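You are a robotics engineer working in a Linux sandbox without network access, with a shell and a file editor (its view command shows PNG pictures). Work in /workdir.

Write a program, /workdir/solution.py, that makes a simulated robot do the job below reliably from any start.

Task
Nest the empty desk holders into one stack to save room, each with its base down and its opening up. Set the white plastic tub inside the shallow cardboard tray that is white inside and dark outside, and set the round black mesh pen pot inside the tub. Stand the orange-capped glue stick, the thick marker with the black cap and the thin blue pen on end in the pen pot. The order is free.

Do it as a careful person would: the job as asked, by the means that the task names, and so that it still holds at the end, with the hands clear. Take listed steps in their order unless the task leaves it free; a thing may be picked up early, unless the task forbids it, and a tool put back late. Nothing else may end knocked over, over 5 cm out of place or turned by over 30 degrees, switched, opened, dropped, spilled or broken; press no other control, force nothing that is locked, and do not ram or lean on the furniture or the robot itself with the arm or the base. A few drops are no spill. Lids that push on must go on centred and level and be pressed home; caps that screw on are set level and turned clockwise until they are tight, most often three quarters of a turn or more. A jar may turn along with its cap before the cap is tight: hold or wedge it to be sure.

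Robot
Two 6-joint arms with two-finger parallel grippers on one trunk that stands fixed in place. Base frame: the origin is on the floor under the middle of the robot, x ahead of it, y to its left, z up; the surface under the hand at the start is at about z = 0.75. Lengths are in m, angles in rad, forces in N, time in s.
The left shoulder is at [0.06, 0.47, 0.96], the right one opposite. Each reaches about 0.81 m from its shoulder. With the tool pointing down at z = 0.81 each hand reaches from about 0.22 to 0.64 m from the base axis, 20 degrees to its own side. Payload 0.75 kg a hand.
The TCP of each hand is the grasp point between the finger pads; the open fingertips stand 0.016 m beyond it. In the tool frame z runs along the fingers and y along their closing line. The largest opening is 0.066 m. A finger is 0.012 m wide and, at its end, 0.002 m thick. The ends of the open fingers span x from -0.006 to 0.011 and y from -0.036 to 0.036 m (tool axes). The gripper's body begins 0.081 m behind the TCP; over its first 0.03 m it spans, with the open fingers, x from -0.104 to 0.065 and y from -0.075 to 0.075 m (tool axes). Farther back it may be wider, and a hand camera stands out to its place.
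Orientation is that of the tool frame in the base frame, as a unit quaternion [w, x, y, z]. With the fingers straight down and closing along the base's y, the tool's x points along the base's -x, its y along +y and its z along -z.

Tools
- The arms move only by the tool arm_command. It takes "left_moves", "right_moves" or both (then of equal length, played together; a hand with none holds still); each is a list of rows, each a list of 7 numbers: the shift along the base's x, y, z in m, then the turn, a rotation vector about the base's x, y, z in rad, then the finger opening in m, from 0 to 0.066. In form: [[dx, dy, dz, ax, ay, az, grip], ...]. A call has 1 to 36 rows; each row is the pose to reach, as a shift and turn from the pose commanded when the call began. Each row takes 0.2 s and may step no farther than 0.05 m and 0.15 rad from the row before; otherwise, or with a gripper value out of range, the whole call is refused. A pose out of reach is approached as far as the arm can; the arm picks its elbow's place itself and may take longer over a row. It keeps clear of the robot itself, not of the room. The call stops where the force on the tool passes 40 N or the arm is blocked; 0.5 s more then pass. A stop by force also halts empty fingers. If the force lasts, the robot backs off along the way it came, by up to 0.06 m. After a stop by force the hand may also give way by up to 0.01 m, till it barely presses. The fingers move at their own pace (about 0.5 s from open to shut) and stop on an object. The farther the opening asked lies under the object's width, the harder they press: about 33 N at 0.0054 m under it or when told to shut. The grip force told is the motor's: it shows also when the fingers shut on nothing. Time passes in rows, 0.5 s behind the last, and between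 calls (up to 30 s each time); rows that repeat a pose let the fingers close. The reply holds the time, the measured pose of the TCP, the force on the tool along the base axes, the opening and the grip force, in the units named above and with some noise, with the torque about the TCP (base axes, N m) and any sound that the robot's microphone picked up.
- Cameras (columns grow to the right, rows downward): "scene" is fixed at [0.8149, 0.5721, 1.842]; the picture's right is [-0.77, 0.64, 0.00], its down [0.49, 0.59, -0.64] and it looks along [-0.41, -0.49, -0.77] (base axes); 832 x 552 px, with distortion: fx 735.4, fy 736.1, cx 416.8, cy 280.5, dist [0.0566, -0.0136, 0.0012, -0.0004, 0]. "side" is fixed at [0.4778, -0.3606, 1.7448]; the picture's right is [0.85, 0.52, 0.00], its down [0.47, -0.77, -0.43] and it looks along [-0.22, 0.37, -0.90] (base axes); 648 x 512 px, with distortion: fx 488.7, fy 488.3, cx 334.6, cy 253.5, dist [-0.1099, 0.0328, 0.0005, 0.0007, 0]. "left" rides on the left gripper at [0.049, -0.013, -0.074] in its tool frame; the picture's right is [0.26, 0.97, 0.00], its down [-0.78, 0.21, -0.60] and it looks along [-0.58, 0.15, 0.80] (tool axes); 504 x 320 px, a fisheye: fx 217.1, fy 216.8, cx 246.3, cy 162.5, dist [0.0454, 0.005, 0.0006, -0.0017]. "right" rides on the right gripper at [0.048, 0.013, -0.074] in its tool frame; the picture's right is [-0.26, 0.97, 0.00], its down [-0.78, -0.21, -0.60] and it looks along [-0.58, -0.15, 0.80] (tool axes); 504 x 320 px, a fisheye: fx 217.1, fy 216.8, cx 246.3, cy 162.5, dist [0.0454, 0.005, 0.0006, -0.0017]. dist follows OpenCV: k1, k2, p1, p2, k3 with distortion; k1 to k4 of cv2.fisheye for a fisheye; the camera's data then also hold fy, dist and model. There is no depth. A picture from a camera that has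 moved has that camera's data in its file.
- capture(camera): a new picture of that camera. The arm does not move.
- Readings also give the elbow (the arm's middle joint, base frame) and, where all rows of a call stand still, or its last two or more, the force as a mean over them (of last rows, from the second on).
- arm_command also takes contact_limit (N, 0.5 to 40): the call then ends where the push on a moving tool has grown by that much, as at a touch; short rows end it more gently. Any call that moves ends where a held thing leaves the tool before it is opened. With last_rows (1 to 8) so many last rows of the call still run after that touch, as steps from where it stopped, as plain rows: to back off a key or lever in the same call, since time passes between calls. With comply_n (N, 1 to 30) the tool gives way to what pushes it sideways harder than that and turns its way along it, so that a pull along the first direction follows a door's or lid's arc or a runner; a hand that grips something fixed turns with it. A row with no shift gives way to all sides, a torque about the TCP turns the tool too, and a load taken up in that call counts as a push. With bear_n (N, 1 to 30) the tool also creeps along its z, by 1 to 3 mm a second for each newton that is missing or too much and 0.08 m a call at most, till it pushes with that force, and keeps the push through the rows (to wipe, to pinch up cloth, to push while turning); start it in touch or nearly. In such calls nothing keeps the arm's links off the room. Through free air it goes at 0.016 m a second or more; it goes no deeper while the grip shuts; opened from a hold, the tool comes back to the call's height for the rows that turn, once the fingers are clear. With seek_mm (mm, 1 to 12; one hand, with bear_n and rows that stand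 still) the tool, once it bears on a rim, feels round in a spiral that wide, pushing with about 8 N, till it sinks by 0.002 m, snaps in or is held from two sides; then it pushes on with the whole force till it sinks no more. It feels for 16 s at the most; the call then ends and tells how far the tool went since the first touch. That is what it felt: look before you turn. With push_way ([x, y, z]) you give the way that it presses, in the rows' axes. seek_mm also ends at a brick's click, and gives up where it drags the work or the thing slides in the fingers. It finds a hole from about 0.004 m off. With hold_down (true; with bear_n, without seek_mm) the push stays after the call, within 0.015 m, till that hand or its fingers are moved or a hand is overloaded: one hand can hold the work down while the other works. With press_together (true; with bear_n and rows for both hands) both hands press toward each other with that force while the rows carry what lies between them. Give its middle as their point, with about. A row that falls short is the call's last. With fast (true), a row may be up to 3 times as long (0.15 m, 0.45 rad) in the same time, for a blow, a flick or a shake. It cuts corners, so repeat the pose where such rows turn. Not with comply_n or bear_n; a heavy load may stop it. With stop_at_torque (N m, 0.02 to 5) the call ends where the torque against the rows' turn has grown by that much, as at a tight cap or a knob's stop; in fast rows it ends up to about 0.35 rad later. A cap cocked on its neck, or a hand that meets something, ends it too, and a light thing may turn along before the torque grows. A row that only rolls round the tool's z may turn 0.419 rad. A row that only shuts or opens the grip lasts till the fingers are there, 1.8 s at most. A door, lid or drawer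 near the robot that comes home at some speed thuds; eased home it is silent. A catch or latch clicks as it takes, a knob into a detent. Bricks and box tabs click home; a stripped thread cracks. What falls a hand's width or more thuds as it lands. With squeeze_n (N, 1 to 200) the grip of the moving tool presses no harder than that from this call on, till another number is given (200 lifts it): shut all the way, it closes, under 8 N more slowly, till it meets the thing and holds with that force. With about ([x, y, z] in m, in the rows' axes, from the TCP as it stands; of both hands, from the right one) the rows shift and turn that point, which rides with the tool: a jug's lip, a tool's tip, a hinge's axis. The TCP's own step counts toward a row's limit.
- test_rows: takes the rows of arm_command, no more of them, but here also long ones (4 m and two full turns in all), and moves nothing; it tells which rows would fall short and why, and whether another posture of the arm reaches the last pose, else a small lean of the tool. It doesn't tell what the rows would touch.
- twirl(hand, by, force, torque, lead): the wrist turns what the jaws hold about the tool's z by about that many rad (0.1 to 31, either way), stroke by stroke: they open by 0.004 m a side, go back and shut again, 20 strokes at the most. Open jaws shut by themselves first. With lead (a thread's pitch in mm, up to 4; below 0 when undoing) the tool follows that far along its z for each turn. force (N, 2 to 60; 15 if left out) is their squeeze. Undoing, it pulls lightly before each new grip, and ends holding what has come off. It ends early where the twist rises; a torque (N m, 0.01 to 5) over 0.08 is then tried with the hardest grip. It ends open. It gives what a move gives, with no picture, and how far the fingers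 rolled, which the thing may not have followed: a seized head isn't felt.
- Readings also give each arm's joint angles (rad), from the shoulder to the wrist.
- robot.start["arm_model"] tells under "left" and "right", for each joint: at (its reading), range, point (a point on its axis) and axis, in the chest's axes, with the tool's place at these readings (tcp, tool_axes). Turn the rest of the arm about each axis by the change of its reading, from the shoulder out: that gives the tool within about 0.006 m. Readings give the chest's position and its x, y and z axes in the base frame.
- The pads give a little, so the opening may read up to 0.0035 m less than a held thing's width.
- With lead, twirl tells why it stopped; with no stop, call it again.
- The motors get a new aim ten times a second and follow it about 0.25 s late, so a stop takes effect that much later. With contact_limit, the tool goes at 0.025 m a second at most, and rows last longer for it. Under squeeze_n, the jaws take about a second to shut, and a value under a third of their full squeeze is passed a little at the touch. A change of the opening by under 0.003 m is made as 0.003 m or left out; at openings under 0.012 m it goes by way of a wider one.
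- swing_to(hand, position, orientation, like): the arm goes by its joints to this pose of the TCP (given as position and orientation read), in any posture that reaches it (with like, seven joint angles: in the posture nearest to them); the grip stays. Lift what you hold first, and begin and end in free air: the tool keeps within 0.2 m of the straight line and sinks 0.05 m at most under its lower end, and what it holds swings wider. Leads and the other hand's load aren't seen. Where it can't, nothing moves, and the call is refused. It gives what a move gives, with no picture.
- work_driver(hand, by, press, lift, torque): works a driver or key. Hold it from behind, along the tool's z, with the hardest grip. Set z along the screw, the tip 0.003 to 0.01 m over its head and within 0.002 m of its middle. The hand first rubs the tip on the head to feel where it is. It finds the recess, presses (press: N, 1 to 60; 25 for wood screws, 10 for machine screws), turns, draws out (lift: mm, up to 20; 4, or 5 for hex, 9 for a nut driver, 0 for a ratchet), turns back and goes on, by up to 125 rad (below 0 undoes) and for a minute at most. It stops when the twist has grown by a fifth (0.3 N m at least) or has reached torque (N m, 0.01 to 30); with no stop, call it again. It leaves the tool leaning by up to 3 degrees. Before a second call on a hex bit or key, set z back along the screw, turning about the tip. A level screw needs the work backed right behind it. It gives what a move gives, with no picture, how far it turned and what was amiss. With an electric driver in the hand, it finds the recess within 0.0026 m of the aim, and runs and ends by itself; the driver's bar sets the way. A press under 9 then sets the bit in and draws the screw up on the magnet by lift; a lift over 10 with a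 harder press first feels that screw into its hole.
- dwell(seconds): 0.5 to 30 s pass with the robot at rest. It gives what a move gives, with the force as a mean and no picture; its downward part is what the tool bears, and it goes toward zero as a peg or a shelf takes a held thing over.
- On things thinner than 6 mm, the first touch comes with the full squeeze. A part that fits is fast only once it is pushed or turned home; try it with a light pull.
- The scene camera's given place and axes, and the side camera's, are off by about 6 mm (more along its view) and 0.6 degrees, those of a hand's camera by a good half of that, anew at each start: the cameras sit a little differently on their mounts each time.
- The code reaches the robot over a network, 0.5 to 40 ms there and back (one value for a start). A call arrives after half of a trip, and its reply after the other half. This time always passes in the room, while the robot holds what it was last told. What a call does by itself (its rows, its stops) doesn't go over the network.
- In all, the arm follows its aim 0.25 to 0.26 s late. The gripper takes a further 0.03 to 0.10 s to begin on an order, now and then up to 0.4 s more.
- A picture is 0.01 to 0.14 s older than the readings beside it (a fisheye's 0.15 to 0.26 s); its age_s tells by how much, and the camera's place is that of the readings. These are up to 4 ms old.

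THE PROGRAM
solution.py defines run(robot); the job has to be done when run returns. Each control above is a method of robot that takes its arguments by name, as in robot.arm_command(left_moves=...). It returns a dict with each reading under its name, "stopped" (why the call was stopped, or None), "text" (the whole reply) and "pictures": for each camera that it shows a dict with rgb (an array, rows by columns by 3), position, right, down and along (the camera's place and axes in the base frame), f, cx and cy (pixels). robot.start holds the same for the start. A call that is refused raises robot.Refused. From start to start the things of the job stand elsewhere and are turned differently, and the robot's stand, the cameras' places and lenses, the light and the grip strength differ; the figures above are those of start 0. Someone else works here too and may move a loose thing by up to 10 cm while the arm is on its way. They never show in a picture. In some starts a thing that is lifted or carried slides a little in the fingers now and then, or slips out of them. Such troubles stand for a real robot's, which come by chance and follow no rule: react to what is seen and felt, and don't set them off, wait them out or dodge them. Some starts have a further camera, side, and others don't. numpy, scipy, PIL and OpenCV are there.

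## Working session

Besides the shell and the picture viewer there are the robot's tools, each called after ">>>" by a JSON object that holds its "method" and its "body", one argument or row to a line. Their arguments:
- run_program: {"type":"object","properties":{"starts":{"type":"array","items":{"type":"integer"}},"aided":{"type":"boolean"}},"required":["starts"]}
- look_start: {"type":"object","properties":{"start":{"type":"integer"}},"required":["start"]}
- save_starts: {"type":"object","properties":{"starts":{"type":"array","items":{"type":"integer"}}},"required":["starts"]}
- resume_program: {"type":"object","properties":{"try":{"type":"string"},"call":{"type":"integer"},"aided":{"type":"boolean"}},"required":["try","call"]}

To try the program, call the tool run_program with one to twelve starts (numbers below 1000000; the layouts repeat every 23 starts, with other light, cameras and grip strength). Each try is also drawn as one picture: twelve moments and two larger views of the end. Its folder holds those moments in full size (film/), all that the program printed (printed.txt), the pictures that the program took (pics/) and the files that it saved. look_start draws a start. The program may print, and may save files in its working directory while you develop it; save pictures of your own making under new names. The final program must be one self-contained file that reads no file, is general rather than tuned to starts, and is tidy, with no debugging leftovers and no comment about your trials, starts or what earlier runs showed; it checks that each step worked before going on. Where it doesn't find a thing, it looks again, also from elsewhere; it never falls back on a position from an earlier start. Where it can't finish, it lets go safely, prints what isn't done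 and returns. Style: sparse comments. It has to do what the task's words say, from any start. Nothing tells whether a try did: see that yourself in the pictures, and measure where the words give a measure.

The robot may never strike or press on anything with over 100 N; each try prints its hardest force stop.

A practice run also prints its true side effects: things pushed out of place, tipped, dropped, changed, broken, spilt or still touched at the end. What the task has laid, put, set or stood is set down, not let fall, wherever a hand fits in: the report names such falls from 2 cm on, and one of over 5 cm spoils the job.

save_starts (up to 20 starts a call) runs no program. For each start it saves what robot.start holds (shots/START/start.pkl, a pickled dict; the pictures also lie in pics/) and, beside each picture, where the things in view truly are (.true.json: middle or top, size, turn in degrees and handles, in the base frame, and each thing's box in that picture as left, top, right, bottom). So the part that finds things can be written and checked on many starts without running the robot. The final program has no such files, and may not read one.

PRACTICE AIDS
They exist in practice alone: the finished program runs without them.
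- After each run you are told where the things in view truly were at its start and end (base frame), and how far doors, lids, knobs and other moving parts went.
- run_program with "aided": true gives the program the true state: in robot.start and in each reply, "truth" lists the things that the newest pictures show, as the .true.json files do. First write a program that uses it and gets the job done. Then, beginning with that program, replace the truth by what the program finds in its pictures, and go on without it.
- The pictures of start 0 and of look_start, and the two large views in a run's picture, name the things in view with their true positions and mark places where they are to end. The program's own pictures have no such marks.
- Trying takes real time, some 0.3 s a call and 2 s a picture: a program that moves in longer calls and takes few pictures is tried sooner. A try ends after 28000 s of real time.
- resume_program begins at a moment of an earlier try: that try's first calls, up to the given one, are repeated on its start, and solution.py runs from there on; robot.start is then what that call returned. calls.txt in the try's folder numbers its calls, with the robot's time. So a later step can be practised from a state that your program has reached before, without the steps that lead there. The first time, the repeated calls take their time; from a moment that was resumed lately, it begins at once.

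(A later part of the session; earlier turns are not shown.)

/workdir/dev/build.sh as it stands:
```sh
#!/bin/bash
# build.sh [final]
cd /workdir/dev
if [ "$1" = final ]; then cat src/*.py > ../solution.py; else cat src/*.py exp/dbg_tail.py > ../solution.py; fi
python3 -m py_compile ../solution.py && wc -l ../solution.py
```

>>> {"method": "run_program", "body": {
  "starts": [176,143,170,175],
  "aided": true
}}

```text
start 176: the program ran to its end; ended at 528 s after 253 calls; force stops 0; side effects: none; picture: runs/029_start176/film.png
truly, at the start (base frame, m): white tub middle [0.489, -0.259, 0.8], turned -12.0 degrees; cardboard tray top [0.504, -0.007, 0.751], turned -92.0 degrees; pen pot middle [0.255, 0.238, 0.799], turned -158.0 degrees; white tub top [0.489, -0.259, 0.753], turned -12.0 degrees; glue stick middle [0.427, 0.307, 0.798], turned 91.0 degrees; pen pot top [0.255, 0.238, 0.754], turned -158.0 degrees; marker pen middle [0.633, 0.164, 0.759], turned 174.0 degrees; pen middle [0.518, 0.252, 0.755], turned 140.0 degrees; cardboard tray middle [0.496, -0.004, 0.773], turned -92.0 degrees; rubber stamp middle [0.552, 0.392, 0.789], turned -102.0 degrees; loose job slip middle [0.369, 0.472, 0.751], its own corners [[0.336, 0.527, 0.75], [0.329, 0.422, 0.75], [0.403, 0.417, 0.75], [0.41, 0.522, 0.75]], 100% lying open; slip pad middle [0.669, 0.288, 0.754], turned -87.0 degrees; ink pad middle [0.525, 0.501, 0.757], turned -90.0 degrees
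truly, at the end (base frame, m): white tub middle [0.457, -0.004, 0.802], turned -2.0 degrees; cardboard tray top [0.504, -0.007, 0.751], turned -92.0 degrees; pen pot middle [0.419, -0.009, 0.804], turned -126.0 degrees; white tub top [0.457, -0.004, 0.754], turned -2.0 degrees; glue stick middle [0.428, -0.02, 0.807], turned 30.0 degrees; pen pot top [0.419, -0.009, 0.759], turned -126.0 degrees; marker pen middle [0.396, 0.0, 0.826], turned -107.0 degrees; pen middle [0.407, -0.019, 0.822], turned -108.0 degrees; loose job slip middle [0.369, 0.472, 0.751], its own corners [[0.336, 0.527, 0.75], [0.329, 0.422, 0.75], [0.403, 0.417, 0.75], [0.41, 0.522, 0.75]], 100% lying open; paper scrap middle [0.451, -0.472, 0.752], turned 158.0 degrees; paper scrap middle [0.47, -0.488, 0.751], turned -132.0 degrees; paper scrap middle [0.476, -0.466, 0.753], turned -173.0 degrees; paper scrap middle [0.473, -0.427, 0.752], turned 177.0 degrees; ink pad middle [0.525, 0.501, 0.757], turned -90.0 degrees; rubber stamp middle [0.552, 0.392, 0.789], turned -102.0 degrees; stapler arm middle [0.635, -0.569, 0.79], turned to -0.0 degrees (shut 0.0, open 5.0)
truly, parts that move: ink pad lid turns from 0 (shut) to 178 (open) degrees: 178 at the start, 178 to 178 on the way, 178 at the end; stapler arm turns from 0 (shut) to 5 (open) degrees: -0 at the start, -0 to -0 on the way, -0 at the end; staple carrier turns from 0 (shut) to 10 (open) degrees: -0 at the start, -0 to -0 on the way, -0 at the end; punch lever turns from 0 (shut) to 17 (open) degrees: -0 at the start, -0 to -0 on the way, -0 at the end; punch pins slides from 0 (shut) to 9 (open) mm: -0 at the start, -0 to -0 on the way, -0 at the end

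start 143: the program ran to its end; ended at 585 s after 267 calls; force stops 0; side effects: none; picture: runs/029_start143/film.png
truly, at the start (base frame, m): white tub middle [0.486, -0.205, 0.8], turned -174.0 degrees; cardboard tray top [0.496, -0.003, 0.751], turned -84.0 degrees; pen pot middle [0.223, 0.237, 0.799], turned -62.0 degrees; white tub top [0.486, -0.205, 0.753], turned -174.0 degrees; glue stick middle [0.339, 0.153, 0.798], turned -70.0 degrees; pen pot top [0.223, 0.237, 0.754], turned -62.0 degrees; marker pen middle [0.609, 0.216, 0.759], turned -170.0 degrees; pen middle [0.353, 0.278, 0.755], turned 116.0 degrees; cardboard tray middle [0.487, -0.002, 0.773], turned -84.0 degrees; rubber stamp middle [0.49, 0.398, 0.789], turned -94.0 degrees; loose job slip middle [0.297, 0.464, 0.751], its own corners [[0.257, 0.514, 0.75], [0.264, 0.409, 0.75], [0.337, 0.414, 0.75], [0.33, 0.519, 0.75]], 100% lying open; slip pad middle [0.62, 0.311, 0.754], turned -79.0 degrees; ink pad middle [0.449, 0.503, 0.757], turned -82.0 degrees; ink pad lid middle [0.522, 0.514, 0.755], turned to 178.0 degrees (shut 0.0, open 178.0)
truly, at the end (base frame, m): white tub middle [0.454, -0.001, 0.802], turned -176.0 degrees; cardboard tray top [0.496, -0.003, 0.751], turned -84.0 degrees; pen pot middle [0.414, 0.004, 0.804], turned -80.0 degrees; white tub top [0.454, -0.001, 0.754], turned -176.0 degrees; glue stick middle [0.42, -0.005, 0.807], turned -49.0 degrees; pen pot top [0.414, 0.004, 0.759], turned -80.0 degrees; marker pen middle [0.399, -0.01, 0.825], turned -75.0 degrees; pen middle [0.402, 0.008, 0.818], turned -142.0 degrees; loose job slip middle [0.297, 0.464, 0.751], its own corners [[0.257, 0.514, 0.75], [0.264, 0.409, 0.75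], [0.337, 0.414, 0.75], [0.33, 0.519, 0.75]], 100% lying open; ink pad middle [0.449, 0.503, 0.757], turned -82.0 degrees; rubber stamp middle [0.49, 0.398, 0.789], turned -94.0 degrees; paper scrap middle [0.504, -0.461, 0.752], turned 166.0 degrees; ink pad lid middle [0.522, 0.514, 0.755], turned to 178.0 degrees (shut 0.0, open 178.0); paper scrap middle [0.525, -0.475, 0.751], turned -124.0 degrees; paper scrap middle [0.527, -0.452, 0.753], turned -165.0 degrees; paper scrap middle [0.519, -0.413, 0.752], turned -175.0 degrees
truly, parts that move: ink pad lid turns from 0 (shut) to 178 (open) degrees: 178 at the start, 178 to 178 on the way, 178 at the end; staple magazine slides from 0 (shut) to 60 (open) mm: 0 at the start, 0 to 0 on the way, 0 at the end; stapler arm turns from 0 (shut) to 5 (open) degrees: -0 at the start, -0 to -0 on the way, -0 at the end; staple carrier turns from 0 (shut) to 10 (open) degrees: -0 at the start, -0 to -0 on the way, -0 at the end; punch lever turns from 0 (shut) to 17 (open) degrees: -0 at the start, -0 to -0 on the way, -0 at the end; punch pins slides from 0 (shut) to 9 (open) mm: -0 at the start, -0 to -0 on the way, -0 at the end
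Setback: the pen pot isn't where it was.

start 170: the program ran to its end; ended at 647 s after 291 calls; force stops 0; side effects: none; picture: runs/029_start170/film.png
truly, at the start (base frame, m): white tub middle [0.42, -0.197, 0.8], turned 178.0 degrees; cardboard tray top [0.456, 0.002, 0.751], turned -92.0 degrees; pen pot middle [0.243, 0.333, 0.799], turned 82.0 degrees; white tub top [0.42, -0.197, 0.753], turned 178.0 degrees; glue stick middle [0.361, 0.303, 0.798], turned -109.0 degrees; pen pot top [0.243, 0.333, 0.754], turned 82.0 degrees; marker pen middle [0.593, 0.188, 0.759], turned -22.0 degrees; pen middle [0.441, 0.276, 0.755], turned 104.0 degrees; cardboard tray middle [0.448, 0.005, 0.773], turned -92.0 degrees; rubber stamp middle [0.503, 0.401, 0.789], turned -102.0 degrees; ink pad middle [0.477, 0.511, 0.757], turned -90.0 degrees; loose job slip middle [0.321, 0.504, 0.751], its own corners [[0.288, 0.559, 0.75], [0.281, 0.454, 0.75], [0.355, 0.45, 0.75], [0.362, 0.554, 0.75]], 100% lying open; ink pad lid middle [0.551, 0.511, 0.755], turned to 178.0 degrees (shut 0.0, open 178.0); loose order slip middle [0.631, 0.48, 0.75], its own corners [[0.594, 0.533, 0.75], [0.593, 0.428, 0.75], [0.667, 0.427, 0.75], [0.668, 0.532, 0.75]], 100% lying open; slip pad middle [0.62, 0.297, 0.754], turned -87.0 degrees
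truly, at the end (base frame, m): white tub middle [0.43, 0.007, 0.802], turned 178.0 degrees; cardboard tray top [0.456, 0.002, 0.751], turned -92.0 degrees; pen pot middle [0.394, 0.016, 0.804], turned 137.0 degrees; white tub top [0.43, 0.007, 0.754], turned 178.0 degrees; glue stick middle [0.402, 0.012, 0.807], turned -55.0 degrees; pen pot top [0.394, 0.016, 0.759], turned 137.0 degrees; marker pen middle [0.379, 0.029, 0.826], turned -87.0 degrees; pen middle [0.415, 0.022, 0.823], turned -62.0 degrees; loose job slip middle [0.321, 0.504, 0.751], its own corners [[0.288, 0.559, 0.75], [0.281, 0.454, 0.75], [0.355, 0.45, 0.75], [0.362, 0.554, 0.75]], 100% lying open; paper scrap middle [0.404, -0.44, 0.752], turned 158.0 degrees; paper scrap middle [0.423, -0.456, 0.751], turned -132.0 degrees; paper scrap middle [0.428, -0.433, 0.753], turned -173.0 degrees; paper scrap middle [0.426, -0.394, 0.752], turned 177.0 degrees; ink pad middle [0.477, 0.511, 0.757], turned -90.0 degrees; rubber stamp middle [0.503, 0.401, 0.789], turned -102.0 degrees; stapler arm middle [0.588, -0.537, 0.79], turned to -0.0 degrees (shut 0.0, open 5.0)
truly, parts that move: ink pad lid turns from 0 (shut) to 178 (open) degrees: 178 at the start, 178 to 178 on the way, 178 at the end; stapler arm turns from 0 (shut) to 5 (open) degrees: -0 at the start, -0 to -0 on the way, -0 at the end; staple carrier turns from 0 (shut) to 10 (open) degrees: -0 at the start, -0 to -0 on the way, -0 at the end; staple magazine slides from 0 (shut) to 60 (open) mm: 0 at the start, 0 to 0 on the way, 0 at the end; punch lever turns from 0 (shut) to 17 (open) degrees: -0 at the start, -0 to -0 on the way, -0 at the end; punch pins slides from 0 (shut) to 9 (open) mm: -0 at the start, -0 to -0 on the way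, -0 at the end

start 175: the program ran to its end; ended at 645 s after 293 calls; force stops 0; side effects: none; picture: runs/029_start175/film.png
truly, at the start (base frame, m): white tub middle [0.425, -0.259, 0.8], turned -180.0 degrees; cardboard tray top [0.454, -0.059, 0.751], turned -90.0 degrees; pen pot middle [0.239, 0.192, 0.799], turned -114.0 degrees; white tub top [0.425, -0.259, 0.753], turned -180.0 degrees; glue stick middle [0.409, 0.143, 0.798], turned -137.0 degrees; pen pot top [0.239, 0.192, 0.754], turned -114.0 degrees; marker pen middle [0.547, 0.144, 0.759], turned 7.0 degrees; pen middle [0.435, 0.229, 0.755], turned -141.0 degrees; cardboard tray middle [0.445, -0.056, 0.773], turned -90.0 degrees; rubber stamp middle [0.487, 0.341, 0.789], turned -100.0 degrees; loose job slip middle [0.301, 0.428, 0.751], its own corners [[0.266, 0.481, 0.75], [0.263, 0.376, 0.75], [0.337, 0.374, 0.75], [0.34, 0.479, 0.75]], 100% lying open; slip pad middle [0.608, 0.242, 0.754], turned -85.0 degrees; ink pad middle [0.456, 0.45, 0.757], turned -88.0 degrees; paper scrap middle [0.437, -0.467, 0.752], turned 179.0 degrees
truly, at the end (base frame, m): white tub middle [0.407, -0.023, 0.802], turned -179.0 degrees; cardboard tray top [0.454, -0.059, 0.751], turned -90.0 degrees; pen pot middle [0.372, -0.029, 0.804], turned -88.0 degrees; white tub top [0.407, -0.023, 0.754], turned -179.0 degrees; glue stick middle [0.379, -0.04, 0.807], turned -152.0 degrees; pen pot top [0.372, -0.029, 0.759], turned -88.0 degrees; marker pen middle [0.369, -0.013, 0.826], turned -76.0 degrees; pen middle [0.348, -0.042, 0.829], turned -156.0 degrees; loose job slip middle [0.301, 0.428, 0.751], its own corners [[0.266, 0.481, 0.75], [0.263, 0.376, 0.75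], [0.337, 0.374, 0.75], [0.34, 0.479, 0.75]], 100% lying open; paper scrap middle [0.417, -0.513, 0.752], turned 160.0 degrees; paper scrap middle [0.437, -0.528, 0.751], turned -130.0 degrees; paper scrap middle [0.441, -0.506, 0.753], turned -171.0 degrees; paper scrap middle [0.437, -0.467, 0.752], turned 179.0 degrees; ink pad middle [0.456, 0.45, 0.757], turned -88.0 degrees; rubber stamp middle [0.487, 0.341, 0.789], turned -100.0 degrees; ink pad lid middle [0.531, 0.453, 0.755], turned to 178.0 degrees (shut 0.0, open 178.0)
truly, parts that move: ink pad lid turns from 0 (shut) to 178 (open) degrees: 178 at the start, 178 to 178 on the way, 178 at the end; stapler arm turns from 0 (shut) to 5 (open) degrees: -0 at the start, -0 to -0 on the way, -0 at the end; staple magazine slides from 0 (shut) to 60 (open) mm: 0 at the start, 0 to 0 on the way, 0 at the end; staple carrier turns from 0 (shut) to 10 (open) degrees: -0 at the start, -0 to -0 on the way, -0 at the end; punch lever turns from 0 (shut) to 17 (open) degrees: -0 at the start, -0 to -0 on the way, -0 at the end; punch pins slides from 0 (shut) to 9 (open) mm: -0 at the start, -0 to -0 on the way, -0 at the end
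Setback: the marker slipped out of the fingers.
Setback: the blue pen isn't where it was.
```

```bash
cd /workdir/dev; python3 touches.py 029; python3 touches.py 028 | head -1; grep -h "advance.*lag" ../runs/029*/dbg.txt | grep TOUCH | sed 's/.*lag//' | tr '\n' ' '; echo; ./build.sh final; cd ..; awk 'length>120' solution.py | wc -l; grep -c "open(\|pickle\|truth\|dbg" solution.py; md5sum solution.py; cp solution.py dev/final_030.py
```

```text
fetch 10 height pct [-1.  -1.  -0.5  0.2  2. ] maxF 29.027400848164135
run n reach w height lag dFz F moved
[]
set 21 height pct [-4. -3.  0.  3.  5.] maxF 23.89748940788551
[]
fetch 33 height pct [-3.  -2.   0.   2.8  9. ] maxF 33.83740533788015
[4, 10]  [3, 8]  [1, 5]  [4, 3, 10]  [0, 6]  [-2, 1, 0]  [2, 3, 8]  [-1, 4, 10]  [0, 5, 8]  [-1, 5]  [2, 3]  [2, 9]  [-1, 2, 8]  [0, 3, -1, 0, 10]  [-1, 1, 3]  [-1, 2, 9]  [-1, 3, 10]  [-2, 5]  [1, 7]  [0, 6, 6, 12]  [1, 2, 8]  [-1, 3, 10]  [-1, 1, 7]  [0, 4, 9]  [-1, 6]  [1, 5]  [0, 6]  [0, 4, 3, 8]  [0, 5]  [1, 6, 13]  [1, 4, 10]  
1535 ../solution.py
0
0
3c3a34fa7136d09d73d50449f5eafb90  solution.py
```

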